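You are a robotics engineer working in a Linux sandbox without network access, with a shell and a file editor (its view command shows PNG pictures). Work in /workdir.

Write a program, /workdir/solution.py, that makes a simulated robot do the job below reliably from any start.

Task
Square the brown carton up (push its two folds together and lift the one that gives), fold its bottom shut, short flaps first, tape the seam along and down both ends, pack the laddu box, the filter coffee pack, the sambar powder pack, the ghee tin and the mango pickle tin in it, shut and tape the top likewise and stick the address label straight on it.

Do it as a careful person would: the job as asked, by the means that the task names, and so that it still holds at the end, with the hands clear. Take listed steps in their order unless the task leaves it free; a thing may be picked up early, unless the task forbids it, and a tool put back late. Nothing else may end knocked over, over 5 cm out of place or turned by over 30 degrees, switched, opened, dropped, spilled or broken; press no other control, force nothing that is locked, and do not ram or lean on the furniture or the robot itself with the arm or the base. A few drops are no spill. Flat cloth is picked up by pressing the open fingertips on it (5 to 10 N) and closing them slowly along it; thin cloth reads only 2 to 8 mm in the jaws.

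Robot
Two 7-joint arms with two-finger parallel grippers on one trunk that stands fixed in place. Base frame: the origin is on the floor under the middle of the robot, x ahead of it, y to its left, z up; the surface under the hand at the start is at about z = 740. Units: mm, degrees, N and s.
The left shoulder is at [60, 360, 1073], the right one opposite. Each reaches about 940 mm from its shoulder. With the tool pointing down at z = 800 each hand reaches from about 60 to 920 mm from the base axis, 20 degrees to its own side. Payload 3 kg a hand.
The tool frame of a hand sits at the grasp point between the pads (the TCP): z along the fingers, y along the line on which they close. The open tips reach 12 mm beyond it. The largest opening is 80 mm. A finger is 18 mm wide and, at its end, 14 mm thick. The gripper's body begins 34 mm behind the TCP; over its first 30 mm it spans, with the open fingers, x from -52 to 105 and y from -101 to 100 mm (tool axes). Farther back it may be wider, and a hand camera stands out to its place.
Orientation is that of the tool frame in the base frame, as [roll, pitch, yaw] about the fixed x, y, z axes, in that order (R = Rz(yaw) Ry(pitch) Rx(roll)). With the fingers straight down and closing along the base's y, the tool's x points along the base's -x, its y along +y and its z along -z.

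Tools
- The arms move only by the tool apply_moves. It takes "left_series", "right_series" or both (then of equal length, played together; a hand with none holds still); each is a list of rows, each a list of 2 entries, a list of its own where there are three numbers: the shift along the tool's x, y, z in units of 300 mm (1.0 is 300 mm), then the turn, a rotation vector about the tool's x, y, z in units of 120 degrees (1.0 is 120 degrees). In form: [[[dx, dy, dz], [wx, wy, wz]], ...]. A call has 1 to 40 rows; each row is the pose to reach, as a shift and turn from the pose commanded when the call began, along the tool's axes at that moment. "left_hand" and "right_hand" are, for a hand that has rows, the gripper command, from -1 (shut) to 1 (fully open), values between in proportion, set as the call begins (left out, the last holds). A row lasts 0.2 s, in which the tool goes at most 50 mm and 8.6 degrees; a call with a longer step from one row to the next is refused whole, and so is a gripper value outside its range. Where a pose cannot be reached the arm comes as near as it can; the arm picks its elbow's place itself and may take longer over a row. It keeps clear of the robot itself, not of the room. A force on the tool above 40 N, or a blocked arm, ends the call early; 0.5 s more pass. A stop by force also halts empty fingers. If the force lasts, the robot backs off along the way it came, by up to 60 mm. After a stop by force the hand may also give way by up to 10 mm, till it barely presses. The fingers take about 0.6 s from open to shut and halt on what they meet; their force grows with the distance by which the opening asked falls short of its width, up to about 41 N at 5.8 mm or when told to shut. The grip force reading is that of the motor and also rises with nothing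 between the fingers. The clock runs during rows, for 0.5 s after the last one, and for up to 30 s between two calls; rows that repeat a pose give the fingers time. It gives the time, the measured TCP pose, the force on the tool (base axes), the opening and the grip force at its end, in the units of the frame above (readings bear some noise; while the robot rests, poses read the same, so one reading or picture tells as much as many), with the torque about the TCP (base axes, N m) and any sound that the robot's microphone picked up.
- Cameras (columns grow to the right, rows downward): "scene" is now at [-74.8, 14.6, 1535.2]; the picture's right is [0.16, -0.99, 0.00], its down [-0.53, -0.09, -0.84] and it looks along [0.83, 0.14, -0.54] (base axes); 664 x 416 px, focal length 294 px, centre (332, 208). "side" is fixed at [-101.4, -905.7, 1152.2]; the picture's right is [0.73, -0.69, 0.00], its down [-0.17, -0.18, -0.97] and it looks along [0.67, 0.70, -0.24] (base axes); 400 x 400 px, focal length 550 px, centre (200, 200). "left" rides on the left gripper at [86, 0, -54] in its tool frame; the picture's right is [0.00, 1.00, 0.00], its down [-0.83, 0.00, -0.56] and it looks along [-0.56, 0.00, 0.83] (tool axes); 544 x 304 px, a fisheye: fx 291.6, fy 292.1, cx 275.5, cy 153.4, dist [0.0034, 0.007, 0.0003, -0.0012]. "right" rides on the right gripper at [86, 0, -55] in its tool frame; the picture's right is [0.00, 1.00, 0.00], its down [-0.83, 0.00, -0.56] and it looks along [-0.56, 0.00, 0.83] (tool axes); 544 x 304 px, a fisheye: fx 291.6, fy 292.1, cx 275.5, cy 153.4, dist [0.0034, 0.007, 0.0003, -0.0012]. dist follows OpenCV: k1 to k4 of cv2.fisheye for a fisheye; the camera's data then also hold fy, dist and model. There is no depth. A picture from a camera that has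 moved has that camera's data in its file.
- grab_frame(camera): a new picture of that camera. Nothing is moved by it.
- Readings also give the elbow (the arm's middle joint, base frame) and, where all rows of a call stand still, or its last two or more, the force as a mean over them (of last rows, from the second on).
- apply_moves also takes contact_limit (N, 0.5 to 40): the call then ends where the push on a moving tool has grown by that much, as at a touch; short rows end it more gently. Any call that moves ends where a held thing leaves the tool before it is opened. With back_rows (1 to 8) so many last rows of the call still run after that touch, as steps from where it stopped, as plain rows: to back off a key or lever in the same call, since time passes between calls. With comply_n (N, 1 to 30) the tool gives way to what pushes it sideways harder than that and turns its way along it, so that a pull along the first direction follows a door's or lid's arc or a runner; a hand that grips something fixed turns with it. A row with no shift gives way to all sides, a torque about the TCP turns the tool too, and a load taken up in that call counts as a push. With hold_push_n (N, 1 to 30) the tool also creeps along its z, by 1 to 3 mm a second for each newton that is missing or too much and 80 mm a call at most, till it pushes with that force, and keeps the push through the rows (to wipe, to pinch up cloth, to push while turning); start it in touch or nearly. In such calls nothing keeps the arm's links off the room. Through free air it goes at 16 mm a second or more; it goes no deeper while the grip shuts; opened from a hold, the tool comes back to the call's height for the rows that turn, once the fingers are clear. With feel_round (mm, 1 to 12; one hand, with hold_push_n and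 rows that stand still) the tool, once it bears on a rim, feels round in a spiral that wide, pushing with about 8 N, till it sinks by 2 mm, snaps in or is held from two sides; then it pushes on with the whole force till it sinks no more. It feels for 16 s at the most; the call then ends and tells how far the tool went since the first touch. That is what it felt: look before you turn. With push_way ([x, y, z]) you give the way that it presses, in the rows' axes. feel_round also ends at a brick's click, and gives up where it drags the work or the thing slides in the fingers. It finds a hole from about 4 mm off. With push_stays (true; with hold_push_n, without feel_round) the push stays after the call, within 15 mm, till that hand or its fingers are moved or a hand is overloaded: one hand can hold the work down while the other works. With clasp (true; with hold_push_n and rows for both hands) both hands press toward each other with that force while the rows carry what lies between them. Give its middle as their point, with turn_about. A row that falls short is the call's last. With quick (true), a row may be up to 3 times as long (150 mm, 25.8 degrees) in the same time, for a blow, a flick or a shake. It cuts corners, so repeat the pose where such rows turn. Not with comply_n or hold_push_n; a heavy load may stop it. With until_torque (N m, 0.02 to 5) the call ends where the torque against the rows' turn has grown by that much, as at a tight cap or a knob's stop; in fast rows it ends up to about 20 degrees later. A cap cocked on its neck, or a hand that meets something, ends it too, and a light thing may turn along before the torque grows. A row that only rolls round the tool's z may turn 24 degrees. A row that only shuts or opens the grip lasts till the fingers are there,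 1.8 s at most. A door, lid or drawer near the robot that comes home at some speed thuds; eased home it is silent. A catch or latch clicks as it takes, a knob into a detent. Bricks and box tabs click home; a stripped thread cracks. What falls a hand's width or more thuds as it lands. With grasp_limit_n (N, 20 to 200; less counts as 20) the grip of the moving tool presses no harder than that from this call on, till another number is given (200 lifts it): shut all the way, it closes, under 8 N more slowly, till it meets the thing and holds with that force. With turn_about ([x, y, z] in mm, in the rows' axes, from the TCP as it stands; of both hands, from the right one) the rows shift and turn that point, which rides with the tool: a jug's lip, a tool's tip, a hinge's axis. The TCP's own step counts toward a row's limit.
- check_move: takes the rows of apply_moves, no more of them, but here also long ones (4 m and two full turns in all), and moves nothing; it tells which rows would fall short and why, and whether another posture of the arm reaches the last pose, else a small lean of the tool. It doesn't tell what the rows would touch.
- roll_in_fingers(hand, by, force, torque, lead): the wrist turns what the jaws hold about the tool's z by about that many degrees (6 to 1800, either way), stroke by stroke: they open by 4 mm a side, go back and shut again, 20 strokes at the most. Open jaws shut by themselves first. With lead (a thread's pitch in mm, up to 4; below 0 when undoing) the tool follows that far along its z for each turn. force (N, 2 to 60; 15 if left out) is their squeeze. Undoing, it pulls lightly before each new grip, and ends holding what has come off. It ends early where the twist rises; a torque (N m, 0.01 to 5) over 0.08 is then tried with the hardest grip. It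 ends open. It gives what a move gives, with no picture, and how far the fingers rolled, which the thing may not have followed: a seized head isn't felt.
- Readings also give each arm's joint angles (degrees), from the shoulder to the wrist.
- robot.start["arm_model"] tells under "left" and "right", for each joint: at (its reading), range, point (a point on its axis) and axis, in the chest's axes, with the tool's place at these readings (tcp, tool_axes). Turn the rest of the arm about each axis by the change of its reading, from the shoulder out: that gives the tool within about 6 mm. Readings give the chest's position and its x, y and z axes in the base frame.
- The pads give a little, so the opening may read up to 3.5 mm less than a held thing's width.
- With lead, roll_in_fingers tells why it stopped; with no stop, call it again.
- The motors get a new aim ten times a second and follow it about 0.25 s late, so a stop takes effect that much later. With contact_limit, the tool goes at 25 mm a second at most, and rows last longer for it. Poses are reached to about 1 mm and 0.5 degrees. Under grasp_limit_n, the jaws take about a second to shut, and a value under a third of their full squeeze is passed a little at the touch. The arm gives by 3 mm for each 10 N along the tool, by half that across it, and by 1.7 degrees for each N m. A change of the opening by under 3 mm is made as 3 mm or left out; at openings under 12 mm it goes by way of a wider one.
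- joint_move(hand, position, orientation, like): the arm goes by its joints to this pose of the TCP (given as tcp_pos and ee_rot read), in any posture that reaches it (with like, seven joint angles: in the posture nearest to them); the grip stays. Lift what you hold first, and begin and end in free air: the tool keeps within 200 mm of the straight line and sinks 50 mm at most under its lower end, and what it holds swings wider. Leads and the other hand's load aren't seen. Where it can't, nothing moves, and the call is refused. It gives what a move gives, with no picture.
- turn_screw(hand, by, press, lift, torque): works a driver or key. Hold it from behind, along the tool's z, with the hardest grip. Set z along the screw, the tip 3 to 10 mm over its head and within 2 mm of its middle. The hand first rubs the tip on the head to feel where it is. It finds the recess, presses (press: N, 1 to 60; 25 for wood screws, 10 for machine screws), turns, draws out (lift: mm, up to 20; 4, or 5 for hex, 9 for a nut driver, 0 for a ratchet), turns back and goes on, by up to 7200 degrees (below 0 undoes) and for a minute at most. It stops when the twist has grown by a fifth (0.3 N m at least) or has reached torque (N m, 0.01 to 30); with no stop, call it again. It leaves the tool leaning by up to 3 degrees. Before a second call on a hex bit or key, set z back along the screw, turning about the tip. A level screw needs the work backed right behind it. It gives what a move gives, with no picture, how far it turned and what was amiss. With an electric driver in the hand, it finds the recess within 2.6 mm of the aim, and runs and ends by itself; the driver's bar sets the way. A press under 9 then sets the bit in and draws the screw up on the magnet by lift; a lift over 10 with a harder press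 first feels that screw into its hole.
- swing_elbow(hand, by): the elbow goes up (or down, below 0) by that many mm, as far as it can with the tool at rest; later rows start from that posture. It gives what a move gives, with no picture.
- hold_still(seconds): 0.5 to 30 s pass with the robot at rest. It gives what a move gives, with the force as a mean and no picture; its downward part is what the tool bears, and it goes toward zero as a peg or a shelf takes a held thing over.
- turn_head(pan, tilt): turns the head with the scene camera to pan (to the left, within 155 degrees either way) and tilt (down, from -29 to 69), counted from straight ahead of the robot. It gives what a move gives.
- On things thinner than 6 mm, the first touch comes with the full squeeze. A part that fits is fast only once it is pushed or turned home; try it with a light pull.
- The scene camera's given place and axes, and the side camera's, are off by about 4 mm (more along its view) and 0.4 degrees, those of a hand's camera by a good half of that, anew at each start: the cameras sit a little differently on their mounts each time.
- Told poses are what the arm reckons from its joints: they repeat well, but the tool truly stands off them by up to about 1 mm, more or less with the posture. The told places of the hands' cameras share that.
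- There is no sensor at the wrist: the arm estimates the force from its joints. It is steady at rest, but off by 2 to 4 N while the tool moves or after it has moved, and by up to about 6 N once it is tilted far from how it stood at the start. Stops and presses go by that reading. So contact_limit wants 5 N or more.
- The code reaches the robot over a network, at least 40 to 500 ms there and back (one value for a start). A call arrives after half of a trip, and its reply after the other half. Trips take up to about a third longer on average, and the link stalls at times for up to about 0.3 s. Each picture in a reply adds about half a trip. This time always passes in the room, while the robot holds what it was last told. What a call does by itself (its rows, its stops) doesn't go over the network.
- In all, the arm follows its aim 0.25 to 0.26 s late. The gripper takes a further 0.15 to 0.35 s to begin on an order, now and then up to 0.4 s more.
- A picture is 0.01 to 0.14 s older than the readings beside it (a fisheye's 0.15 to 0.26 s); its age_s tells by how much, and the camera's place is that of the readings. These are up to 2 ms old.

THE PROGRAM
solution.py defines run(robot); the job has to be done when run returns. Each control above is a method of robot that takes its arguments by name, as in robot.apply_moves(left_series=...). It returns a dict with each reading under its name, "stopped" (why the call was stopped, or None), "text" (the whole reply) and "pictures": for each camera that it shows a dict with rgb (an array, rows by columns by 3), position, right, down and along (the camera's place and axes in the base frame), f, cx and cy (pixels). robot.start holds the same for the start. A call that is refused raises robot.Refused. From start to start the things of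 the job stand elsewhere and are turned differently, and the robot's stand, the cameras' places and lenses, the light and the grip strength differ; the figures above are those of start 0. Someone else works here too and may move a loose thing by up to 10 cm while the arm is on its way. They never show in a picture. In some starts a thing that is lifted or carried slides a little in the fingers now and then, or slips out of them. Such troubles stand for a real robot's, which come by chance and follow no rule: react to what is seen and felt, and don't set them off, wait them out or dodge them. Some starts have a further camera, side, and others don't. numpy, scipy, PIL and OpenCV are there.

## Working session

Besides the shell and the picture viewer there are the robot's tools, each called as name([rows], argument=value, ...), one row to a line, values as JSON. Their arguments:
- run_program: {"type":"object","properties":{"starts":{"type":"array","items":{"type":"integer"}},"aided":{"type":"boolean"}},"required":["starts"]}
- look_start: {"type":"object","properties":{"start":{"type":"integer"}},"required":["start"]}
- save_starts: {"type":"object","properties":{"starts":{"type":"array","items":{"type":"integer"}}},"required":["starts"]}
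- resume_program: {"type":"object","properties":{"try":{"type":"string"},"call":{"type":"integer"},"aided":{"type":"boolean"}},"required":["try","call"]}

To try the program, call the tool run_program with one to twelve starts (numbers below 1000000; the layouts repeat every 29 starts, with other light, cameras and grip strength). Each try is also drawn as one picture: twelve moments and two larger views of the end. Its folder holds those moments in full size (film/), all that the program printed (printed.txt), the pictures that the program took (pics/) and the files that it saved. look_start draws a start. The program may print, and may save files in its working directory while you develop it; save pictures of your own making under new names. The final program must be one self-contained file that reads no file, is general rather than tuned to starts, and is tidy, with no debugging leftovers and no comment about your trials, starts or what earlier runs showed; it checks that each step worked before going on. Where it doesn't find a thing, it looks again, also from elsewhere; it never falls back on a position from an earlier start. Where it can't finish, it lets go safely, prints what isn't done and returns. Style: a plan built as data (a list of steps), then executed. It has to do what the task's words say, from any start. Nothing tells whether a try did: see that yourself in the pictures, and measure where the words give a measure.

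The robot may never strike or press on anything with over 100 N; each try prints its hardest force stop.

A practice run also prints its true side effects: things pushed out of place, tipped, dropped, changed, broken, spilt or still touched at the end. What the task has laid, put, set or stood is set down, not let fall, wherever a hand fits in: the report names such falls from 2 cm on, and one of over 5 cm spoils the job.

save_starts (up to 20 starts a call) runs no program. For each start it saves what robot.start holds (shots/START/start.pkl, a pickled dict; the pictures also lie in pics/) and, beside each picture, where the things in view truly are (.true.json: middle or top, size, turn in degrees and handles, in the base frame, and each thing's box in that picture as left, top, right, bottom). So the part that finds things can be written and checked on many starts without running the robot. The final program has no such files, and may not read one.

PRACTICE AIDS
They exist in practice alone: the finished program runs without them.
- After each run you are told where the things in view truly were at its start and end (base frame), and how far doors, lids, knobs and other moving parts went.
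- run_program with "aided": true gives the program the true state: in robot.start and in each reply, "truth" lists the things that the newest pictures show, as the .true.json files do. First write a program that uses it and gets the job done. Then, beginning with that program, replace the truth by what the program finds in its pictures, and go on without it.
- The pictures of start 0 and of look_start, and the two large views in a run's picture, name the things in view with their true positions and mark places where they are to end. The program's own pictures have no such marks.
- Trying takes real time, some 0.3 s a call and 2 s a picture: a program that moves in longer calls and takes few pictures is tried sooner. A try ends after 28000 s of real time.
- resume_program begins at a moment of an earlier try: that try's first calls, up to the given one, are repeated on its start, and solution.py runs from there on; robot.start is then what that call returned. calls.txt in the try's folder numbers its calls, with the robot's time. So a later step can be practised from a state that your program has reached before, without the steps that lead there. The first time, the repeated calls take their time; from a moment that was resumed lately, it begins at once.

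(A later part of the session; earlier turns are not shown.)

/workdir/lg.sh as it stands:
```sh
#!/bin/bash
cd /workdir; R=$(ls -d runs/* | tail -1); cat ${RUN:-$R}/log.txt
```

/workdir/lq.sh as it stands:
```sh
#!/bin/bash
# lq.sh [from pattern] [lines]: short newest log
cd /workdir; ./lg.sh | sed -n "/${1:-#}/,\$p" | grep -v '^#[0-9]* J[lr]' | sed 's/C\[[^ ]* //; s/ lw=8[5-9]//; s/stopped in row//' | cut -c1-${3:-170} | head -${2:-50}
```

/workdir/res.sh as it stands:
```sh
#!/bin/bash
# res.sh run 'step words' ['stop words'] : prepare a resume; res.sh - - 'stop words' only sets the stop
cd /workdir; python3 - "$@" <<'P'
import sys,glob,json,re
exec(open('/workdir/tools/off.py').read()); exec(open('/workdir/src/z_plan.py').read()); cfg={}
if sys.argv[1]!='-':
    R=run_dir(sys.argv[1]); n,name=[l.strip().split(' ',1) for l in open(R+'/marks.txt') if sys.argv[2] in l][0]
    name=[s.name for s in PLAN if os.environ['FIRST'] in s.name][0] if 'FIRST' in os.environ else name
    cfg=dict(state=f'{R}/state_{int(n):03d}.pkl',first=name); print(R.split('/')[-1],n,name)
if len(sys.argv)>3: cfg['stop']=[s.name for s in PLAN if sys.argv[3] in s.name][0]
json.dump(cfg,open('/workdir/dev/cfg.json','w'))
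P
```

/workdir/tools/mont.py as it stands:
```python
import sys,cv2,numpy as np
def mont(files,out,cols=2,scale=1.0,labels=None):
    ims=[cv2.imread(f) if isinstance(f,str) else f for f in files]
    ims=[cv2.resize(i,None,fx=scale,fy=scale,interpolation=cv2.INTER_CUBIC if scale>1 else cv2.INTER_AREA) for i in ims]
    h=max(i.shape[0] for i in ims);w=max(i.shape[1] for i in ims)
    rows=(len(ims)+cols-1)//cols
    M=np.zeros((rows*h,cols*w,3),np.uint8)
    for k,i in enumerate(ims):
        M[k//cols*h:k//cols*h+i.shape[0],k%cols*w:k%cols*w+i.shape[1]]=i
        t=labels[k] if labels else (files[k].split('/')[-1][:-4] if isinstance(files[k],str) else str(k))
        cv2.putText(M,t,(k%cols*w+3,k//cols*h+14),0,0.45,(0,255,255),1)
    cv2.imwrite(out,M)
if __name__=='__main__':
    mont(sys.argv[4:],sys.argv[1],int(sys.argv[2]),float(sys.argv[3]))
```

```bash
cd /workdir; cat src/f_carton.py src/g_flaps.py
```

```text
# ------------------------------------------------ squaring and turning over


def slide_flat_carton(job):
    """Press on the flat carton and slide it to where both hands reach its folds well."""
    body = job.body

    def press(frame, *heights, **options):
        body.move(**{hand: [frame @ pose.moved(z=z) for z in heights] for hand, pose in pressing.items()}, **options)

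    for _ in range(4):
        frame = sight_carton(job, FLAT).frame
        distance, angle = frame.gap(FLAT_SPOT)
        if distance < 10 and angle < 3:
            return
        pressing = {"left": Pose(vec(-35, 155, 19), axes(-Z, Y)), "right": Pose(vec(-35, -120, 19), axes(-Z, -Y))}
        if reach_of("left", frame @ pressing["left"])[0] > 785:
            pressing = {"right": pressing["right"].moved(y=120)}
            body.move(left=ASIDE)
        press(frame, 130, 14, jaws=50)
        press(frame, 0, mm=2.5)
        press(FLAT_SPOT, 0, mm=8, deg=2)
        press(FLAT_SPOT, 150)
        job.places["carton"] = FLAT_SPOT
    raise Trouble("the flat carton does not slide into place")


def at_folds(opening, squeeze, swing=None):
    """Fingertips at the flat carton's two folds as its lower crease opens and its long wall swings up."""
    diagonal = np.hypot(220 + 150 * cos(opening), 150 * sin(opening))
    if swing is None:
        level = np.degrees(np.arcsin(150 * sin(opening) / diagonal))
        swing = level + (opening - level) * max(0, 1 - opening / 40)
    other = opening - swing
    drift = np.clip((opening - 20) / 70, 0, 1)
    crease = vec(-21 * drift, -35 - 110 * drift, 14)
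    tips = (crease + vec(0, 220 * cos(swing) - squeeze, 220 * sin(swing)),
            crease + vec(0, squeeze - 150 * cos(other), 150 * sin(other)))
    tilts = np.clip(other - 36, 0, 50), np.clip(swing - 30, 0, 50) * (opening > 50)
    turns = [rot(X, -side * tilt) @ axes(-Z, side * Y) for side, tilt in zip((1, -1), tilts)]
    return [Pose(tip + 9 * turn[:, 0], turn) for tip, turn in zip(tips, turns)]


def raised(pair, height):
    return [pose.moved(z=height) for pose in pair]


def square_up(job):
    """Push the folds together, lift the left one, and bend the creases past square so that they stay."""
    body = job.body
    slide_flat_carton(job)
    frame = job.places["carton"]
    apart = at_folds(0, -12)
    body.move_both(frame, [raised(apart, 130), raised(apart, 25)], jaws=50)
    body.move_both(frame, [apart, at_folds(0, 14)], mm=5)
    body.move_both(frame, [at_folds(*step) for step in ((4, 14), (8, 12), (12, 9), (16, 6), (22, 3))], mm=4)
    body.move_both(frame, [at_folds(opening, -1) for opening in range(30, 91, 10)], mm=10)

    def bend(*steps, **options):
        body.move_both(frame, [at_folds(opening, -2, swing) for opening, swing in steps], deg=4, **options)

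    bend((100, 39), (110, 43), (120, 45), mm=8)
    bend((128, 46), (136, 47), (136, 46), mm=4, contact_limit=15)
    bend((133, 40), (127, 30), (118, 22), (112, 17), mm=8)
    left, right = at_folds(112, -2, 17)
    body.move(left=frame @ left.moved(y=30), mm=3)
    body.move_both(frame, [(left.moved(0, 60, 30), right.moved(0, -40, 20))], mm=10)
    body.move_both(frame, [(left.moved(0, 60, 130), right.moved(0, -40, 160))])
    job.places["carton"] = frame @ spot(-21, -35, 0, 0)
    skew, = sight_carton(job, TUBE).joints
    if abs(skew) > 65:
        raise Trouble("the carton has not stayed square")


def at_end_wall(side, tilt, roll, squeeze):
    """Fingertips at an end wall, the hand tilt degrees below level and rolled about its own axis."""
    reach = HALF_LENGTH + 2 + 12 * cos(tilt) + 9 * sin(tilt) - squeeze
    return Pose(side * reach * Y, rot(X, side * tilt) @ rot(Y, roll) @ axes(-side * Y, -Z))


def shove(job, distance):
    """Push the carton along its seam, to the left or, below 0, to the right."""
    body, frame, side = job.body, job.places["carton"], -1 if distance > 0 else 1
    pushing = at_end_wall(side, 45, 0, 0).moved(z=65)
    hand, other = HANDS[::side]
    body.move(**{hand: [frame @ pushing.moved(0, 45 * side, 150), frame @ pushing.moved(y=25 * side)],
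                 other: HOME[other].moved(y=-120 * side)}, jaws=60)
    body.move(**{hand: frame @ pushing.moved(y=distance)}, mm=8)
    body.move(**{hand: [frame @ pushing.moved(y=distance + 25 * side), frame @ pushing.moved(0, distance + 45 * side, 200)]})
    job.places["carton"] = frame @ spot(0, distance, 0, 0)


def turn_over(job, hold, landing, angle, tilt, opening, left_ahead=0):
    """Clasp the carton at the frame hold, roll it by the angle, and set it down with that frame at landing.

    With the left hand rolled 90 degrees ahead, its fingers lie one above the other and keep a tube square.
    """
    body, squeeze = job.body, 10

    def carry(*steps, **options):
        body.move(*[[frame @ at_end_wall(side, slope, roll + left_ahead * (side > 0), push)
                     for frame, slope, roll, push in steps] for side in (1, -1)], **options)

    carry((hold.moved(z=190), 50, 0, -50), (hold.moved(z=70), tilt, 0, -25), (hold, tilt, 0, -14), jaws=opening, mm=25)
    carry((hold, tilt, 0, squeeze), mm=4)
    aloft = landing.level(TABLE + 208)
    carry((hold.moved(z=25), tilt, 0, squeeze), (aloft, tilt, 0, squeeze), mm=10, deg=3)
    carry(*[(aloft, tilt, roll, squeeze) for roll in range(45, angle + 1, 45)], mm=15)
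    carry((landing.moved(z=10), tilt, angle, squeeze), mm=12)
    carry((landing.moved(z=-1), tilt, angle, squeeze), mm=2)
    carry((landing, tilt, angle, -15), mm=5)
    carry((landing.moved(z=50), 15, angle, -45), (landing.level(1100), 50, angle - 90, -90))
    body.go_home()


def stand_bottom_up(job):
    found = sight_carton(job, TUBE)
    aside = WORK_SPOT.p[1] - 22 - found.frame.p[1] - found.joints[0] / 2
    if abs(aside) > 22:
        shove(job, aside)
        found = sight_carton(job, TUBE)
    skew, = found.joints
    height = np.sqrt(150 ** 2 - skew ** 2) - 23
    hold = found.frame @ spot(-21, 0.8 * skew, 0, height)
    turn_over(job, hold, BOTTOM_SPOT @ spot(height - 79, 0, 0, 125.5 + 21), 90, 2, {"left": 26, "right": 42}, left_ahead=90)
    job.places["carton"] = BOTTOM_SPOT
    try:
        sight_carton(job, UPTURNED_OPEN)
    except Lost:
        raise Trouble("the carton does not stand bottom up") from None


def turn_upright(job):
    hold = sight_carton(job, UPTURNED_SHUT).frame @ spot(0, 0, 0, UPTURNED_RIM + 2 - 75)
    turn_over(job, hold, WORK_SPOT @ spot(0, 0, 0, 75), 180, 7, 40)
    job.places["carton"] = WORK_SPOT

# --------------------------------------------------------------------- flaps
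# These poses are given in the frame of the carton's rim. Side 1 is left, or far.


def touching(turn, finger, point, normal):
    """The pose in which the fingertip, at finger along the tool's y, touches a plane at a point."""
    depth = np.abs(turn.T @ normal) @ (9, 7, 7)
    return Pose(point + normal * depth - turn @ vec(0, finger, 5), turn)


def on_short_flap(side, folded, out, turn, finger, gap=0):
    """A fingertip on the outer face of a short flap, out mm from its crease."""
    along, normal = vec(0, -side * sin(folded), cos(folded)), vec(0, side * cos(folded), sin(folded))
    return touching(turn, finger, vec(0, side * 110, -4) + out * along + (4 + gap) * normal, normal)


def folding_short(folded, out, gap=0, beside=0):
    """Both hands on the short flaps, the left one nearer and the right one farther by beside."""
    return [on_short_flap(side, folded, out, rot(X, -side * 30) @ DOWN, -side * 47, gap).moved(x=-side * beside)
            for side in (1, -1)]


def pinching_long(side, folded, back=0):
    """The right hand at the end of a long flap, with the flap between its jaws; it stays level at a spread flap."""
    out = np.interp(folded, (-55, -10, 20), (40, 58, 64))
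    return Pose(vec(side * 75, -104 - back, -1) + rot(Y, -side * folded) @ vec(side * 2, 0, out),
                rot(Y, -side * max(folded, -10)) @ axes(Y, Z))


def holding_down(x, y, height, tilt=60):
    """The left hand's fingertips across the top, height above the shut flaps."""
    return touching(rot(X, tilt) @ axes(-Y, -Z), 0, vec(x, y, 4 + height), Z)


ON_BOTH_SHORT_FLAPS = Pose(vec(-42, 0, 11), DOWN)


def fold_upright_short_flaps(body, rim):
    """Overbend both short flaps, so that they stay low enough for the left hand to press both."""
    start = folding_short(0, 44, 15)
    body.move_both(rim, [raised(start, 110), start], jaws=80, mm=25)
    body.move_both(rim, [folding_short(folded, 44 - folded / 15) for folded in range(0, 91, 15)], mm=8)
    body.move_both(rim, [folding_short(folded, 38) for folded in (105, 120, 135, 145)], mm=4)
    body.move_both(rim, [folding_short(folded, 38) for folded in (125, 105, 90, 70, 50)], mm=10)
    left, right = raised(folding_short(40, 45), 70)
    body.move_both(rim, [(left, right), (left.moved(z=20), right.moved(0, -120, 20))])
    body.move(left=[rim @ ON_BOTH_SHORT_FLAPS.moved(z=110), rim @ ON_BOTH_SHORT_FLAPS.moved(z=50)], mm=25)
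    body.move(left=rim @ ON_BOTH_SHORT_FLAPS, mm=5)


def fold_spread_short_flaps(body, rim):
    """Fold both short flaps; the right hand keeps its flap down until the left hand presses both."""
    start = folding_short(-65, 88, 8)
    body.move_both(rim, [raised(start, 110), start], jaws=80, mm=25)
    arc = ((-60, 72, 12), (-45, 62, 8), (-20, 58, 3), (0, 58), (15, 58), (30, 58), (45, 58),
           (60, 56, 0, 14), (75, 54, 0, 28), (90, 52, 0, 42))
    body.move_both(rim, [folding_short(*step) for step in arc], mm=8)
    body.move_both(rim, [folding_short(100, 50, 0, 42), folding_short(108, 48, 0, 42)], mm=4)
    keeping = folding_short(96, 45, 0, 42)[1]
    rising = [folding_short(folded, 52, 0, 42)[0] for folded in (90, 70, 50, 35)]
    rising.append(on_short_flap(1, 30, 60, DOWN, 47, 10).moved(x=-42))
    body.move(left=[rim @ pose for pose in rising], right=rim @ keeping, mm=10)
    pressing = [on_short_flap(1, folded, 60, DOWN, 47).moved(x=-42) for folded in (35, 50, 65, 80)]
    body.move(left=[rim @ pose for pose in pressing + [ON_BOTH_SHORT_FLAPS]], mm=8)
    body.move(right=[rim @ keeping.moved(0, -20, 25), rim @ keeping.moved(0, -90, 90)])


def fold_long_flap(body, rim, side, rest):
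    upright = -min(rest, 10)
    body.move(right=rim @ pinching_long(side, -rest, 50), jaws=70)
    body.move(right=[rim @ pinching_long(side, folded) for folded in np.linspace(-rest, upright, 3)], mm=10)
    body.grip("right", 0)
    if body.width("right") < 1.5:
        raise Trouble("the flap is not in the jaws")
    body.move(right=[rim @ pinching_long(side, folded) for folded in np.linspace(upright, 72, 14)], deg=7)


def release_long_flap(body, rim, side):
    body.grip("right", 10)
    body.move(right=rim @ pinching_long(side, 71, 30), mm=10)


def fold_shut(job, shape, height, fold_short_flaps):
    """Fold the short flaps, then the long ones; the left hand stays on them."""
    body = job.body
    found = sight_carton(job, shape)
    rim = found.frame.moved(z=height)
    near, far = found.joints[:2] or (0, 0)
    fold_short_flaps(body, rim)
    fold_long_flap(body, rim, 1, far)
    body.move(left=[rim @ ON_BOTH_SHORT_FLAPS.moved(z=70), rim @ holding_down(40, 130, 80),
                    rim @ holding_down(77, 92, 50, 30)], mm=20)
    body.move(left=rim @ holding_down(77, 92, 10, 30), mm=6)
    release_long_flap(body, rim, 1)
    body.move(left=rim @ holding_down(77, 92, -3, 30), right=rim @ pinching_long(1, 20, 35))
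    fold_long_flap(body, rim, -1, near)
    body.move(left=[rim @ holding_down(77, 92, 60, 30), rim @ holding_down(10, 50, 65)], mm=15)
    body.move(left=rim @ holding_down(10, 50, 13), mm=4)
    release_long_flap(body, rim, -1)
    body.move(left=[rim @ holding_down(5, 50, 0), rim @ holding_down(0, 48, -13)], mm=3)
    body.move(right=[rim @ Pose(vec(0, -170, 100), rot(X, -10) @ axes(Y, Z)),
                     rim @ Pose(vec(0, -270, 150), rot(X, -50) @ rot(Y, 120) @ axes(Y, -Z)), HOME["right"]])


def hold_flaps_again(body, rim):
    """Press both folded long flaps down once more."""
    body.move(left=[rim @ holding_down(0, 90, 170), rim @ holding_down(0, 50, 75)], right=HOME["right"], jaws=80)
    body.move(left=[rim @ holding_down(0, 50, 5), rim @ holding_down(0, 48, -13)], mm=4)


def spreading_short(spread, out, gap=0):
    pair = []
    for side in (1, -1):
        along, normal = vec(0, side * sin(spread), cos(spread)), vec(0, -side * cos(spread), sin(spread))
        point = vec(0, side * HALF_LENGTH, -4) + out * along + (2 + gap) * normal
        pair.append(touching(rot(X, -side * 15) @ DOWN, -side * 47, point, normal))
    return pair


def spreading_long(spread, out, gap=0):
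    pair = []
    for side in (-1, 1):
        along, normal = vec(side * sin(spread), 0, cos(spread)), vec(-side * cos(spread), 0, sin(spread))
        turn = rot(X, side * 20) @ rot(Y, side * 10) @ axes(-Z, side * X)
        point = vec(side * HALF_WIDTH, 0, 0) + out * along + (2 + gap + 7 * abs(turn[:, 1] @ normal)) * normal
        pair.append(touching(turn, 0, point, normal))
    return pair


def spread_flaps(job):
    """Bend the four top flaps outward, two opposite ones at a time, so that a hand fits in."""
    body = job.body
    rim = sight_carton(job, UPRIGHT_OPEN).frame.moved(z=UPRIGHT_RIM)

    def bend(pushing, start, opening):
        body.move_both(rim, [raised(start, 80)], jaws=opening, hold=2)
        body.move_both(rim, [start], mm=10)
        body.move_both(rim, [pushing(0, 66)] + [pushing(spread, 58) for spread in range(15, 106, 15)], mm=10)
        body.move_both(rim, [pushing(spread, 58) for spread in (80, 55, 40)] + [raised(pushing(40, 58), 130)], mm=15)

    bend(spreading_short, spreading_short(0, 60, 15), 80)
    start = spreading_long(0, 68, 10)
    body.move(left=rim @ Pose(vec(-60, 150, 170), start[0].R),
              right=[rim @ Pose(vec(60, -200, 170), rot(Z, 90) @ DOWN), rim @ Pose(vec(70, -120, 170), start[1].R)], jaws=0)
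    bend(spreading_long, start, 0)
    body.move(left=HOME["left"], right=Pose(vec(720, -330, 1080), rot(Z, 90) @ DOWN), jaws=80)
    body.go_home()
    if min(sight_carton(job, UPRIGHT_SPREAD).joints) < 25:
        raise Trouble("the flaps have sprung back")


def draw_carton_left(job):
    """Hook two fingertips behind the left wall and draw the packed carton to where the arms cross freely over it."""
    body = job.body
    body.go_home()
    rim = sight_carton(job, UPRIGHT_SPREAD).frame.moved(z=UPRIGHT_RIM)
    goal = TOP_SPOT.moved(z=UPRIGHT_RIM)
    turn = rot(X, 10) @ rot(Z, 90) @ DOWN
    hooked = touching(turn, 0, vec(0, 110, -12), -Y)
    free = hooked.moved(y=-14)
    body.move(left=HOME["left"].moved(y=120), right=(rim @ free).level(1050), jaws={"right": 70})
    body.move(right=rim @ free.moved(z=40))
    body.move(right=[rim @ free, rim @ hooked, goal @ hooked], mm=8, deg=2)
    body.move(right=[goal @ free, goal @ free.moved(z=130)], mm=20)
    job.places["carton"] = TOP_SPOT
    body.move(right=HOME["right"], jaws=80)
```

```bash
cd /workdir; cat src/i_goods.py src/j_label.py; cat dev/exp.py dev/runner.py dev/shim.py; cat drops.sh dr.sh mk.sh
```

```text
# --------------------------------------------------------------------- goods

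CAMERA_FAR = axes(-Z, X)
OVER_PARKING = Pose(vec(650, 230, 1080), rot(Y, -20) @ CAMERA_FAR)
BITE = 3
REACHES, LEANS = (795, 825, 852, 872, 888), (5, 15, 25, 35, 45)
LANES = ((FLAT_SPOT, 48, 225), (FLAT_SPOT, 140, 200), (WORK_SPOT, 70, 245))  # frame, half width, extent to the left


def aloft(hand, pose):
    """High above a pose, and drawn in a little where the arm is near its full stretch."""
    distance, heading = reach_of(hand, pose)
    return pose.level(990).moved(*-max(0, distance - 780) / 3 * vec(cos(heading), sin(heading)))


def grip_on(good, lean):
    """The hand's pose in the frame of a thing that it holds by its top."""
    return Pose(vec(0, 0, good.size[2] - BITE), rot(Y, -lean) @ CAMERA_FAR)


def facing(good, hand, frame):
    """The thing's frame, turned as far as its shape or the wrist's range asks."""
    heading = reach_of(hand, frame)[1]
    turn = 5 if good.round else max(-16, wrap(frame.yaw - heading - 55, 180) + 55)
    return spot(*frame.p[:2], heading + turn)


def is_handy(good, frame):
    """Whether the thing stands clear of the work, where the left hand can take it to pack it."""
    outline = frame.at(good.shape.parts()[0][1])
    in_the_way = any(abs(x) < half_width and y < extent
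                     for lane, half_width, extent in LANES for x, y, _ in lane.local(outline))
    return (not in_the_way and WORK_SPOT.local(frame.p)[1] > 270
            and reach_of("left", frame)[0] < np.interp(good.lean, LEANS, REACHES))


def way_to_take(good, frame):
    """The hand that reaches the thing, and how far it leans."""
    distances = {hand: reach_of(hand, frame)[0] for hand in HANDS}
    hand = "left" if distances["left"] < max(REACHES[-1], distances["right"]) else "right"
    return hand, max(good.lean, np.interp(distances[hand], REACHES, LEANS))


def turn_camera_far(body, hand):
    if body.aim[hand].R[0, 0] < 0:
        side = 1 if hand == "left" else -1
        body.move(**{hand: Pose(HOME[hand].p + vec(30, 40 * side, -100), rot(Z, -90 * side) @ DOWN)})


def sight_good(job, good):
    """Look at a thing from close above with the hand that can take it."""
    body = job.body
    hand, _ = way_to_take(good, job.places[good.name])
    if hand == "right":
        body.move(left=Pose(ASIDE.p, body.aim["left"].R))
    turn_camera_far(body, hand)

    def hover(frame):
        return (facing(good, hand, frame) @ grip_on(good, way_to_take(good, frame)[1])).moved(z=120)

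    body.move(**{hand: aloft(hand, hover(job.places[good.name]))}, jaws=80)
    return sight(job, good.name, good.shape, lambda frame: {hand: hover(frame)}).frame


def pick(job, good):
    """Grip the thing that has just been sighted and lift it; tells the hand and its pose on the thing."""
    body, frame = job.body, job.places[good.name]
    hand, lean = way_to_take(good, frame)
    pose = facing(good, hand, frame) @ grip_on(good, lean)
    body.move(**{hand: [pose.moved(z=60), pose.moved(z=25)]}, jaws=good.size[1] + 22)
    if body.move(**{hand: pose}, mm=10, contact_limit=8):
        raise Trouble(f"the hand has landed on the {good.name}")
    body.grip(hand, 0, hold=6, grasp_limit_n=20)
    if not -5 < body.width(hand) - good.size[1] < 2:
        raise Trouble(f"the {good.name} is not square in the jaws")
    gripped = fit([body.picture(hand)], good.shape, frame, 60, 0.5)
    note('gripped', frame.local(gripped.frame.p), round(gripped.match, 2), round(gripped.seen, 2))
    if gripped.match < 0.5 or np.linalg.norm(gripped.frame.p - frame.p) > 11:
        raise Trouble(f"the {good.name} is not gripped by its middle")
    job.holding[hand] = Held(good.name, body.width(hand), pose)
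    body.move(**{hand: [pose.moved(z=60), aloft(hand, pose)]}, mm=25)
    return hand, grip_on(good, lean)


def set_down(job, hand, pose):
    """Lower the held thing to a pose, or until it touches, let go and rise."""
    body = job.body
    body.move(**{hand: [aloft(hand, pose), pose.moved(z=130), pose.moved(z=50)]}, mm=25)
    body.move(**{hand: pose}, mm=6, contact_limit=6)
    body.grip(hand, job.holding.pop(hand).width + 11)
    body.move(**{hand: [pose.moved(z=130), aloft(hand, pose)]}, mm=20)


def free_place(job, good):
    """The nearest bare patch of table on which the thing would be handy."""
    body, frame = job.body, job.places[good.name]
    hand, lean = way_to_take(good, frame)
    turn_camera_far(body, "left")
    body.move(left=[body.aim["left"].level(1000), OVER_PARKING], jaws=80)
    view = Overhead(body.picture("left"), vec(680, 230, TABLE), 280, 4.0)
    _, saturation, value = cv2.split(cv2.medianBlur(view.hsv, 3))
    bare = (view.seen & (saturation < 0.2) & (value > 0.45) & (value < 1.5)).astype(np.uint8)
    bare |= cv2.dilate(view.outline([frame.at(good.shape.parts()[0][1])]), np.ones((7, 7))) & view.seen
    for finger_room in (64, 52):
        footprint = np.ones((round((good.size[1] + finger_room) / view.step), round((good.size[0] + 28) / view.step)))
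        points = view.points[cv2.erode(bare, footprint, borderValue=0) > 0]
        for point in sorted(points, key=lambda point: np.linalg.norm(point - frame.p)):
            place = spot(*point[:2], -12)
            if (540 < reach_of("left", place)[0] < 785 and reach_of(hand, place)[0] < np.interp(lean, LEANS, REACHES)
                    and is_handy(good, place.moved(y=-12))):
                return facing(good, hand, place)
    raise Trouble(f"there is no free place for the {good.name}")


def park(job, good):
    """Move a thing that is in the way, or too far off to be packed, to a handy place."""
    place = free_place(job, good)
    sight_good(job, good)
    hand, grip = pick(job, good)
    set_down(job, hand, place @ grip)
    job.places[good.name] = place
    if hand == "right":
        job.body.go_home("right")
    sight_good(job, good)


def clear_work_area(job):
    awkward = [good for good in GOODS if not is_handy(good, job.places[good.name])]
    for good in sorted(awkward, key=lambda good: way_to_take(good, job.places[good.name])[0] == "left"):
        park(job, good)
    if awkward:
        job.body.move(left=job.body.aim["left"].level(1000))
        job.body.go_home()


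def lies_packed(job, good, floor):
    """Whether the left camera sees the thing's top at its place in the carton."""
    length, width, height = good.size
    top = block(np.linspace(-0.3, 0.3, 9) * length, np.linspace(-0.3, 0.3, 9) * width, (height,)) + good.place
    colours, seen = job.body.picture("left").sample(floor.at(top)[None])
    share = good.colour._replace(saturation=0.3, white=0).share(cv2.cvtColor(colours, cv2.COLOR_RGB2HSV))
    return seen.any() and share[seen].mean() > 0.35


def fell_into_place(job, good):
    body = job.body
    floor = sight_carton(job, UPRIGHT_SPREAD).frame.moved(z=9)
    body.move(right=HOME["right"].moved(y=-80))
    turn_camera_far(body, "left")
    body.move(left=aloft("left", floor @ Pose(vec(*good.place), np.eye(3)) @ grip_on(good, good.lean)), jaws=80)
    return lies_packed(job, good, floor)


def pack(job, good):
    body = job.body
    if job.dropped.pop(good.name, None) and fell_into_place(job, good):
        return
    if not is_handy(good, sight_good(job, good)):
        park(job, good)
    hand, grip = pick(job, good)
    floor = sight_carton(job, UPRIGHT_SPREAD, ["right"]).frame.moved(z=9)
    body.move(right=HOME["right"].moved(y=-80))
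    low_edge = vec(0, np.sign(good.slant) * good.size[1] / 2, 0)
    turn = rot(X, -good.slant)
    slanted = Pose(vec(*good.place) + good.lift * Z + low_edge - turn @ low_edge, turn)
    set_down(job, hand, floor @ slanted @ grip)
    body.grip(hand, 80)
    if not lies_packed(job, good, floor):
        raise Trouble(f"the {good.name} is not at its place in the carton")

# --------------------------------------------------------------------- label

LABEL_HAND = axes(rot(Y, 55) @ X, Y)
LABEL_ASIDE = -32


def under_label(along, height, opening):
    """In the label's frame: the lower fingertip along mm past its near edge and height above it."""
    tip = vec(along - 57, 0, FEEDER_HEIGHT + height)
    return Pose(tip - LABEL_HAND @ vec(0, -opening / 2, 12), LABEL_HAND)


def clear_lane(job):
    """Push the carton to the left until the hand has room behind the label."""
    frame = sight_carton(job, UPRIGHT_SHUT).frame
    label = job.places["address label"]
    corners = label.local(frame.at(block((-79, 79), (-114,), (0,))))
    distance = (75 - corners[:, 1].min()) / cos(frame.yaw - label.yaw)
    if distance > 0:
        shove(job, distance)


def peel_label(job):
    """Slip a finger under the label's free end, pinch it and lift the label off its feeder."""
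    body = job.body
    body.move(left=ASIDE)
    label = sight(job, "address label", LABEL,
                  lambda frame: {"right": viewing(frame.at(vec(0, 0, FEEDER_HEIGHT)), 230, 0, 42)}).frame
    body.move(right=label @ under_label(-15, 110, 40), jaws=40)
    body.move(right=label @ under_label(-15, -20, 40), mm=15)
    body.move(right=[label @ under_label(12, -20, 40), label @ under_label(14, 2, 40)], mm=4)
    body.move(right=label @ under_label(18, 8, 16), jaws=16, mm=3)
    held = under_label(20, 12, 0)
    body.move(right=label @ held, jaws=0, mm=2, hold=3)
    body.move(right=[label @ held.moved(*shift) for shift in ((0, 0, 25), (-20, 0, 60), (-40, 0, 120))], mm=5)
    body.move(right=label @ held.moved(-40, 0, 200), mm=20)
    if fit([body.picture("right")], LABEL, label).match > LABEL.least_match:
        raise Trouble("the label has stayed on its feeder")


def sight_stuck_label(job):
    """The frames of the carton and of the label on its top."""
    found = sight_carton(job, UPRIGHT_SHUT)
    label = fit(found.pictures, STUCK_LABEL, found.frame @ spot(LABEL_ASIDE, 0, 90, 0))
    note('label', found.frame.local(label.frame.p), wrap(label.frame.yaw - found.frame.yaw, 180), label.match)
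    if label.match < STUCK_LABEL.least_match:
        raise Trouble("the label is not on the carton")
    return found.frame, label.frame


def stick_label(job):
    """Lay the label lengthwise on the near half of the top; the left hand pins it while the right one lets go."""
    body = job.body
    clear_lane(job)
    top = sight_carton(job, UPRIGHT_SHUT).frame.moved(z=STUCK_LABEL.height)
    peel_label(job)

    def laying(y, height):
        return top @ Pose(vec(LABEL_ASIDE, y, height), rot(Z, 90) @ LABEL_HAND)

    def pinning(y, height):
        return top @ holding_down(LABEL_ASIDE, y, height, 55)

    body.move(right=laying(11, 140), mm=20)
    body.move(right=[laying(*step) for step in ((11, 94), (-2, 83), (-17, 70), (-33, 48), (-41, 32))], mm=4)
    body.move(left=[pinning(150, 150), pinning(54, 35)], jaws=30)
    body.move(left=[pinning(42, 8), pinning(42, -9)], mm=4)
    body.grip("right", 10)
    body.move(right=laying(-70, 30), mm=3)
    body.move(right=[laying(-130, 70), laying(-130, 150)], mm=15)
    body.move(left=[pinning(42, 30), pinning(100, 170)], mm=20)
    body.go_home()
    sight_stuck_label(job)


def press_label(job):
    """Dab the label down all over, and see that it lies straight."""
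    body = job.body
    _, label = sight_stuck_label(job)
    turn = rot(Z, wrap(label.yaw - 90, 180) + 90) @ DOWN
    dabs = [Pose(label.at(vec(x, 0, STUCK_LABEL.height + 12)), turn) for x in (0, 24, 46, -24, -46)]
    body.move(left=ASIDE, right=dabs[0].moved(z=60), jaws={"right": 34})
    body.move(right=[dab.moved(z=z) for dab in dabs for z in (12, 2, -4, -4, 12)], mm=5)
    body.move(right=dabs[-1].moved(z=200))
    body.go_home()
    carton, label = sight_stuck_label(job)
    body.move(**HOME, jaws=80)
    if abs(wrap(label.yaw - carton.yaw, 90)) > 6:
        raise Trouble("the label is not straight")
def run(robot):
    global bare_stretches
    job,cfg,first=begin(robot); body=job.body
    step=[s for s in PLAN if 'tape' in s.name][int('top' in cfg['which'])]; shape,height=step.arguments
    job.taped.add(height); bare_stretches=lambda *a: []
    for spec in cfg['drops']:
        log('=== DROP',spec)
        try:
            rim=job.places['carton'].moved(z=height); body.move(left=ASIDE)
            take_gun(job)
            if isinstance(spec,int): body.move(right=upending(job)[:spec+1],deg=6)
            elif spec[0]=='flip':
                body.move(right=upending(job),deg=6); body.move(right=Pose(vec(spec[1],spec[2],1040),rot(Z,spec[3])@rot(Y,115)@GUN_GRIP.R))
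            else:
                body.move(right=upending(job),deg=6); roll(body,rim,(-170,45,85),(spec[0],45,85),(spec[0],spec[1],85),deg=6)
            body.grip('right',27,hold=3); 
            body.grip('right',0,hold=4,grasp_limit_n=200)
        except Trouble as e: log('!!',e)
        log('   emulated',body.width('right')); snap(('right',))
        try: let_go(job)
        except Trouble as e: log('!! let go',e)
        ok=carry_out(job,step._replace(tries=2)); body.move(right=HOME['right'].moved(0,-130,0)); snap(('right',))
        g=FRESH.get('red tape gun'); log('   RESULT',ok,g and (g['centre'],g['yaw'],g['tilt']))
        if not ok: snap(); return
        sight_carton(job,shape)
def run(robot):
    job,cfg,first=begin(robot); names=[s.name for s in PLAN]
    global let_go
    _let_go=let_go
    def let_go(job): snap(); _let_go(job)
    for step in PLAN[names.index(first) if first else 0:]:
        mark(job,step.name)
        if step.name==cfg.get('stop'): snap(); return
        try:
            if not carry_out(job,step._replace(tries=min(step.tries,cfg.get('tries',9)))): log('FAIL',step.name); snap(); return
        except Exception as e:
            log('FAIL',traceback.format_exc(limit=-4)); snap(); return
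        if step.name==names[0]: note({k[:5]:ii([*v.p[:2],v.yaw]) for k,v in job.places.items()})
    mark(job,'end'); snap()

# ---- development shim
import pickle,json,time,os,traceback,sys
np.set_printoptions(precision=1,suppress=True,linewidth=200)
LOG=open('log.txt','w'); TR={}; CNT=[0]
def log(*a): print(*a,file=LOG,flush=True)
def ii(a): return '['+','.join(str(int(round(x))) for x in a)+']'
def angs():
    c=TR.get('brown carton')
    s=f"C{ii(c['centre'])}{c['yaw']+90:.0f}"+(f"t{c['tilt']}" if c['tilt'] not in(0,90) else '')+' ' if c else ''
    return s+' '.join(''.join(w[0] for w in n.split()[2:])+f"={t['now']:.0f}" for n,t in sorted(FRESH.items()) if 'now' in t and abs(t['now'])>2 and abs(t['now']-90)>1.5 and 'back wall' not in n and 'right wall' not in n)
FRESH={}; LAST={}
def moves():
    s=''
    for n,t in FRESH.items():
        if 'carton' in n: continue
        p=np.array(t['centre']); o=LAST.get(n)
        if o is None or np.linalg.norm(p-o[0])>3 or t['tilt']!=o[1]:
            if o is not None: s+=f" {n.split()[0][:3]}{ii(p)}{t['yaw']:.0f}"+(f"t{t['tilt']}" if t['tilt'] else '')
            LAST[n]=(p,t['tilt'])
    return s
class Proxy:
    def __init__(s,r): s._r=r; s.start=r.start; s.Refused=r.Refused
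    def __getattr__(s,name):
        def call(**kw):
            try: r=getattr(s._r,name)(**kw)
            except s.Refused as e: log('REFUSED',name,e); raise
            CNT[0]+=1
            if 'truth' in r and name=='grab_frame' : FRESH.clear(); FRESH.update({t['name']:t for t in r['truth']}); TR.update(FRESH)
            elif 'truth' in r: FRESH.clear(); FRESH.update({t['name']:t for t in r['truth']}); TR.update(FRESH)
            if name=='joint_move': h=kw['hand']; log(f"#{CNT[0]} J{h[0]}",ii(r[h+'_joint angles']),r['stopped'] or '')
            if name=='grab_frame' and 'truth' in r: json.dump(r['truth'],open(f'truth_{CNT[0]:03d}.json','w'))
            if name=='grab_frame':
                p=r['pictures'][kw['camera']]; nm=f"p{CNT[0]:03d}_{kw['camera']}"; cv2.imwrite(nm+'.png',p['rgb'][:,:,::-1])
                d={k:np.asarray(v).tolist() for k,v in p.items() if k!='rgb'}; b=JOB[0].body; d['grey']=np.asarray(b.grey.get(kw['camera'],[])).tolist(); d['w']=b.reply.get(kw['camera']+'_grip_width',80); json.dump(d,open(nm+'.json','w'))
            return r
        return call
_play=Body.play
def play(s,rows,options):
    t=time.time(); n=CNT[0]
    try: return _play(s,rows,options)
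    finally:
        if CNT[0]>n:
            r=s.reply; line=f"#{CNT[0]}"
            for h in HANDS:
                F=s.force(h)
                if h not in rows[0]:
                    if np.linalg.norm(F)>8: line+=f" ({h[0]}F{ii(F)})"
                    continue
                P=s.pose(h); e,ea=P.gap(rows[-1][h])
                line+=f" {h[0].upper()}{ii(P.p)}"+(f" e{ii(P.p-rows[-1][h].p)}/{ea:.0f}" if e>3 or ea>1.5 else '')+(f" F{ii(F)}" if np.linalg.norm(F)>4 else '')+(f" w{s.width(h):.1f}"+(f" g{r[h+'_gripper_force']:.0f}" if options.get(h+'_hand')==-1 else '') if h+'_hand' in options else '')+(f" q{ii(r[h+'_joint angles'])}" if ea>4 or e>12 else '')
            extra=[l for l in r['text'].split('\n') if not l.startswith(('clock','left_','right_','chest','head ','head:','pictures','truth','left joints','right joints','stops so','stopped in'))]
            log(line,'|',angs()+moves(),(r['stopped'] or '')[:90],*[e[:160].replace('rip, ','r') for e in extra])
Body.play=play
_fit=fit
def fit(pictures,shape,guess,*a,**k):
    s=_fit(pictures,shape,guess,*a,**k); FITS.append(s); return s
FITS=[]; JOB=[None]
def note(*a): log('  ',*a)
def print(*a,**k):
    import builtins
    builtins.print(*a,**k)
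    if 'file' not in k: builtins.print('!!',*a,file=LOG,flush=True)
def snap(cams=('scene','side')):
    for c in cams:
        try: JOB[0].body.robot.grab_frame(camera=c)
        except Exception as e: pass
def dump(o):
    if isinstance(o,Pose): return ('Pose',o.p,o.R)
    if isinstance(o,Held): return ('Held',)+tuple(dump(x) for x in o)
    if isinstance(o,dict): return {k:dump(v) for k,v in o.items()}
    return o
def undump(o):
    if isinstance(o,tuple) and o and isinstance(o[0],str) and o[0] in('Pose','Held'): return globals()[o[0]](*[undump(x) for x in o[1:]])
    if isinstance(o,dict): return {k:undump(v) for k,v in o.items()}
    return o
def mark(job,name):
    log(f'=== {name} @{CNT[0]} t={job.body.reply["clock"]:.0f} real={time.time()-T0:.0f}')
    st=dict(n=CNT[0],TR=TR,job=dump({k:v for k,v in vars(job).items() if k!='body'}),body=dump({k:v for k,v in vars(job.body).items() if k not in('robot','reply')}))
    pickle.dump(st,open(f'state_{CNT[0]:03d}.pkl','wb')); open('marks.txt','a').write(f'{CNT[0]} {name}\n')
T0=time.time()
def begin(robot):
    job=Job(Proxy(robot)); JOB[0]=job; cfg=json.load(open('/workdir/dev/cfg.json')); first=None
    if robot.start['clock']>0:
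        st=pickle.load(open(cfg['state'],'rb')); CNT[0]=st['n']; TR.update(st['TR']); vars(job).update(undump(st['job'])); vars(job.body).update(undump(st['body'])); first=cfg['first']
    return job,cfg,first
_recognise=recognise
def carton_truth(shape):
    c=FRESH.get('brown carton')
    if c is None: return None
    F=spot(*c['centre'][:2],wrap(c['yaw']+90,180))
    if shape is FLAT: return F@spot(0,-75,0,0)
    if shape is TUBE: return F
    return F@spot(77 if shape in(UPTURNED_OPEN,UPTURNED_SHUT) else -77,0,0,0)
def recognise(pictures,shape,guess=None):
    FITS.clear(); f=_recognise(pictures,shape,guess)
    name=[k for k,v in globals().items() if v is shape] or [g.name for g in GOODS if g.colour==shape.parts()[0][0]] or ['address label']; name=name[0]
    if guess is None: return f
    if f is None: note('see',name,'NONE',[(ii(x.frame.p[:2]),round(float(x.match),2),round(x.seen,2)) for x in FITS[-2:]]); return f
    t=FRESH.get({'LABEL':'address label'}.get(name,name)); F=spot(*t['centre'][:2],t['yaw']+90*('label' in t['name'])) if t else (carton_truth(shape) if name.isupper() and name not in('TAPE_GUN','LABEL') else None)
    d=np.linalg.norm(f.frame.p-guess.p)
    note('see',name,ii(f.frame.p[:2]),f'{f.frame.yaw:.1f}',ii(f.joints) if f.joints else '',f'm{f.match:.2f} s{f.seen:.2f}',f"err{F.local(f.frame.p)[:2]} {wrap(f.frame.yaw-F.yaw,180):.1f}" if F else '',f'MOVED {d:.0f}' if d>25 else '')
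    return f
#!/bin/bash
python3 - "$1" "$2" <<'P'
import json,sys
c=json.load(open('/workdir/dev/cfg.json')); c['which']=sys.argv[1]; c['drops']=eval(sys.argv[2]); json.dump(c,open('/workdir/dev/cfg.json','w'))
P
#!/bin/bash
cd /workdir; ./lg.sh | grep -E "^(===|!!|FAIL|   (emul|RESULT|see [TF]))| w2[67]\.[0-9] " | sed 's/C\[[^ ]* //; s/ lw=8[5-9]//; s/ err.*//' | cut -c1-130
#!/bin/bash
# mk.sh [experiment] : solution.py = src + shim + runner or experiment
cd /workdir; cat src/[a-z]_*.py dev/shim.py dev/${1:-runner}.py > solution.py; python3 -m py_compile solution.py
```

```bash
cd /workdir; cat dev/cfg.json; echo; ./res.sh 091:92 'tape the bottom'; ./drops.sh bottom "[('flip',720,-480,0),('flip',700,-500,40)]"; ./mk.sh exp; cat dev/cfg.json
```

```text
{"state": "/workdir/runs/091_start92/state_158.pkl", "first": "turn the carton upright", "which": "bottom", "drops": [4, 5, ["flip", 740, -520, 110], [-180, -45], [-180, 45], [230, -45], 3]}
091_start92 116 tape the bottom
{"state": "/workdir/runs/091_start92/state_116.pkl", "first": "tape the bottom", "which": "bottom", "drops": [["flip", 720, -480, 0], ["flip", 700, -500, 40]]}
```

```bash
cd /workdir; ./res.sh 091:92 'turn the carton'; ./drops.sh bottom "[('flip',740,-520,110),5,(-180,-45),(-180,45),(230,-45)]"; ./mk.sh exp; cat dev/cfg.json
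```

```text
091_start92 158 turn the carton upright
{"state": "/workdir/runs/091_start92/state_158.pkl", "first": "turn the carton upright", "which": "bottom", "drops": [["flip", 740, -520, 110], 5, [-180, -45], [-180, 45], [230, -45]]}
```

resume_program(try="091_start92", call=158, aided=true)

```text
start 92: the program ran to its end; ended at 482 s after 80 calls; force stops 2, the hardest at 58 N; side effects: none; picture: runs/098_start92/film.png
truly, at the start (base frame, mm): brown carton middle [678.0, -94.0, 742.0], turned -96.0 degrees; laddu box middle [629.0, 221.0, 757.0], turned -1.0 degrees; brown carton inside top [634.0, -90.0, 818.0], turned -96.0 degrees; filter coffee pack middle [651.0, 107.0, 758.0], turned 5.0 degrees; sambar powder pack middle [868.0, 180.0, 755.0], turned 28.0 degrees; ghee tin middle [756.0, 130.0, 760.0], turned -103.0 degrees; mango pickle tin middle [889.0, 64.0, 760.0], turned -63.0 degrees; address label middle [914.0, -191.0, 815.0], turned -107.0 degrees; brown carton back bottom flap middle [574.0, -234.0, 751.0], turned to 0.0 degrees (shut 90.0, open 0.0); brown carton right bottom flap middle [575.0, -270.0, 744.0], turned to -0.0 degrees (shut 90.0, open 0.0); brown carton back wall middle [663.0, -243.0, 751.0], turned to 178.0 degrees (shut 90.0, open 0.0); brown carton back top flap middle [751.0, -252.0, 751.0], turned to 0.0 degrees (shut 90.0, open 0.0); brown carton front bottom flap middle [590.0, -85.0, 742.0], turned to 0.0 degrees (shut 90.0, open 0.0); brown carton left bottom flap middle [597.0, -51.0, 748.0], turned to 0.0 degrees (shut 90.0, open 0.0); brown carton left wall middle [681.0, -59.0, 748.0], turned to 2.0 degrees (shut 90.0, open 0.0); brown carton front top flap middle [766.0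, -103.0, 742.0], turned to 0.0 degrees (shut 90.0, open 0.0)
truly, at the end (base frame, mm): brown carton middle [595.0, -157.0, 866.0], turned -95.0 degrees; laddu box middle [629.0, 221.0, 757.0], turned -1.0 degrees; brown carton inside top [672.0, -163.0, 911.0], turned -95.0 degrees; filter coffee pack middle [651.0, 107.0, 758.0], turned 5.0 degrees; sambar powder pack middle [782.0, 218.0, 755.0], turned -12.0 degrees; ghee tin middle [756.0, 130.0, 760.0], turned -103.0 degrees; mango pickle tin middle [793.0, 319.0, 760.0], turned -46.0 degrees; address label middle [914.0, -191.0, 815.0], turned -107.0 degrees; brown carton left bottom flap middle [677.0, -92.0, 913.0], turned to 90.0 degrees (shut 90.0, open 0.0); brown carton right bottom flap middle [667.0, -239.0, 913.0], turned to 90.0 degrees (shut 90.0, open 0.0); brown carton left wall middle [681.0, -54.0, 866.0], turned to 88.4 degrees (shut 90.0, open 0.0); brown carton right wall middle [663.0, -277.0, 866.0], turned to 88.4 degrees (shut 90.0, open 0.0); brown carton front bottom flap middle [633.0, -160.0, 917.0], turned to 90.3 degrees (shut 90.0, open 0.0); brown carton back bottom flap middle [710.0, -170.0, 917.0], turned to 90.3 degrees (shut 90.0, open 0.0); brown carton left top flap middle [681.0, -54.0, 782.0], turned to -0.0 degrees (shut 90.0, open 0.0); brown carton right top flap middle [663.0, -277.0, 782.0], turned to 0.0 degrees (shut 90.0, open 0.0)
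truly, parts that move: brown carton back bottom flap turns from 90 (shut) to 0 (open) degrees: 0 at the start, 0 to 90.4 on the way, 90.3 at the end; brown carton right bottom flap turns from 90 (shut) to 0 (open) degrees: -0 at the start, -0 to 90.3 on the way, 90 at the end; brown carton back wall turns from 90 (shut) to 0 (open) degrees: 178 at the start, 91.6 to 178 on the way, 91.6 at the end; brown carton back top flap turns from 90 (shut) to 0 (open) degrees: 0 at the start, 0 to 1.5 on the way, 1.5 at the end; brown carton front bottom flap turns from 90 (shut) to 0 (open) degrees: 0 at the start, 0 to 90.3 on the way, 90.3 at the end; brown carton left bottom flap turns from 90 (shut) to 0 (open) degrees: 0 at the start, 0 to 90.1 on the way, 90 at the end; brown carton left wall turns from 90 (shut) to 0 (open) degrees: 2 at the start, 2 to 88.4 on the way, 88.4 at the end; brown carton front top flap turns from 90 (shut) to 0 (open) degrees: 0 at the start, -0.5 to 1.3 on the way, -0.4 at the end
Trouble in 'tape the bottom': the arm stopped: stopped in row 7 (right hand): the force on the tool passed its limit at 40 N (the readings are from after the stop); the commanded pose is now the measured one
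Trouble in 'tape the bottom': the arm stopped: stopped in row 7 (right hand): the force on the tool passed its limit at 58 N (the readings are from after the stop); the commanded pose is now the measured one
```

```bash
cd /workdir; ./dr.sh
```

```text
=== DROP ['flip', 740, -520, 110]
   see TAPE_GUN [732,-478] -7.1  m0.85 s1.00  
#170 R[740,-520,1040] w27.0 |  red[762,-413,767]-10t175  heard: thud
   emulated 0.0
   see FLIPPED_GUN [736,-373] -12.2  m0.92 s1.00
!! Trouble in 'tape the bottom': the arm stopped: stopped in row 7 (right hand): the force on the tool passed its limit at 40 N (t
   see FLIPPED_GUN [733,-359] -13.9  m0.90 s1.00
!! Trouble in 'tape the bottom': the arm stopped: stopped in row 7 (right hand): the force on the tool passed its limit at 58 N (t
   RESULT False None
```

```bash
cd /workdir; ./lq.sh 'emulated' 45 220; ls runs/098_start92/*.png | tail -12
```

```text
   emulated 0.0
#173 R[740,-520,1040] w0.0 g34 |  red[762,-412,767]-10t175 
#174 L[600,480,1150] w79.9 |  
#175 L[600,480,1150] |  red[761,-412,767]-11t176 
#176 R[740,-520,1040] w14.0 |  
#177 R[726,-483,1036] |  
#178 R[726,-483,1050] |  red[761,-409,767]-11t174 
#183 L[600,130,1150] w79.9 R[600,-340,1150] w79.9 | 
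#186 L[530,1,1180] w79.9 R[531,-469,1180] w79.9 | 
#189 L[670,239,1150] w79.9 R[671,-228,1150] w79.9 | 
#195 L[600,130,1150] w79.9 R[600,-340,1150] w79.9 | 
#198 L[600,480,1150] | 
#199 R[707,-360,972] |  red[760,-398,767]-12t175 
   see FLIPPED_GUN [736,-373] -12.2  m0.92 s1.00 err[ 237.2 -182.8] -8.2 
#201 R[639,-351,884] e[1,0,77]/0 w50.0 q[2,20,-1,121,1,38,12] |  red[759,-399,767]-12t176  7 (right hand): the force on the tool passed its limit at 40 N (the reading
!! Trouble in 'tape the bottom': the arm stopped:  7 (right hand): the force on the tool passed its limit at 40 N (the readings are from after the stop); the commanded pose is now the measured one
#202 L[600,480,1150] w79.9 |  
#203 L[600,480,1150] |  red[760,-396,768]-12t174 
#204 R[639,-351,884] w64.1 |  red[759,-397,767]-13t176 
#205 R[640,-352,1050] |  red[759,-395,767]-13t175 
#210 L[600,130,1150] w79.9 R[600,-340,1150] w79.9 | 
#213 L[531,1,1180] w79.9 R[529,-470,1179] w79.9 | 
#216 L[670,240,1150] w79.9 R[670,-230,1151] w79.9 | 
#222 L[600,130,1150] w79.9 R[600,-340,1150] w79.9 | 
#225 L[600,480,1151] | 
#226 R[705,-348,973] |  red[759,-385,768]-14t174 
   see FLIPPED_GUN [733,-359] -13.9  m0.90 s1.00 err[ 230.6 -175.2] -9.9 
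#228 R[644,-335,881] e[8,0,74]/4 w50.0 q[0,21,2,121,5,36,12] |  red[758,-386,767]-14t176  7 (right hand): the force on the tool passed its limit at 58 N (the reading
!! Trouble in 'tape the bottom': the arm stopped:  7 (right hand): the force on the tool passed its limit at 58 N (the readings are from after the stop); the commanded pose is now the measured one
#229 L[600,480,1150] w79.9 |  
#230 L[600,480,1150] |  red[758,-383,767]-14t175 
#231 R[644,-335,881] w64.1 |  red[757,-384,767]-14t176 
#232 R[644,-332,1049] e[0,3,-1]/1 |  red[758,-382,767]-15t175 
#235 R[600,-469,1150] | 
   RESULT False None
runs/098_start92/p212_right.png
runs/098_start92/p214_left.png
runs/098_start92/p215_right.png
runs/098_start92/p217_left.png
runs/098_start92/p218_right.png
runs/098_start92/p219_scene.png
runs/098_start92/p223_left.png
runs/098_start92/p224_right.png
runs/098_start92/p227_right.png
runs/098_start92/p236_right.png
runs/098_start92/p237_scene.png
runs/098_start92/p238_side.png
```

```bash
cd /workdir; python3 tools/mont.py /tmp/m.png 2 1 runs/098_start92/p200_right.png runs/098_start92/p227_right.png runs/098_start92/p237_scene.png runs/098_start92/p238_side.png
```

```text
(no output)
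```

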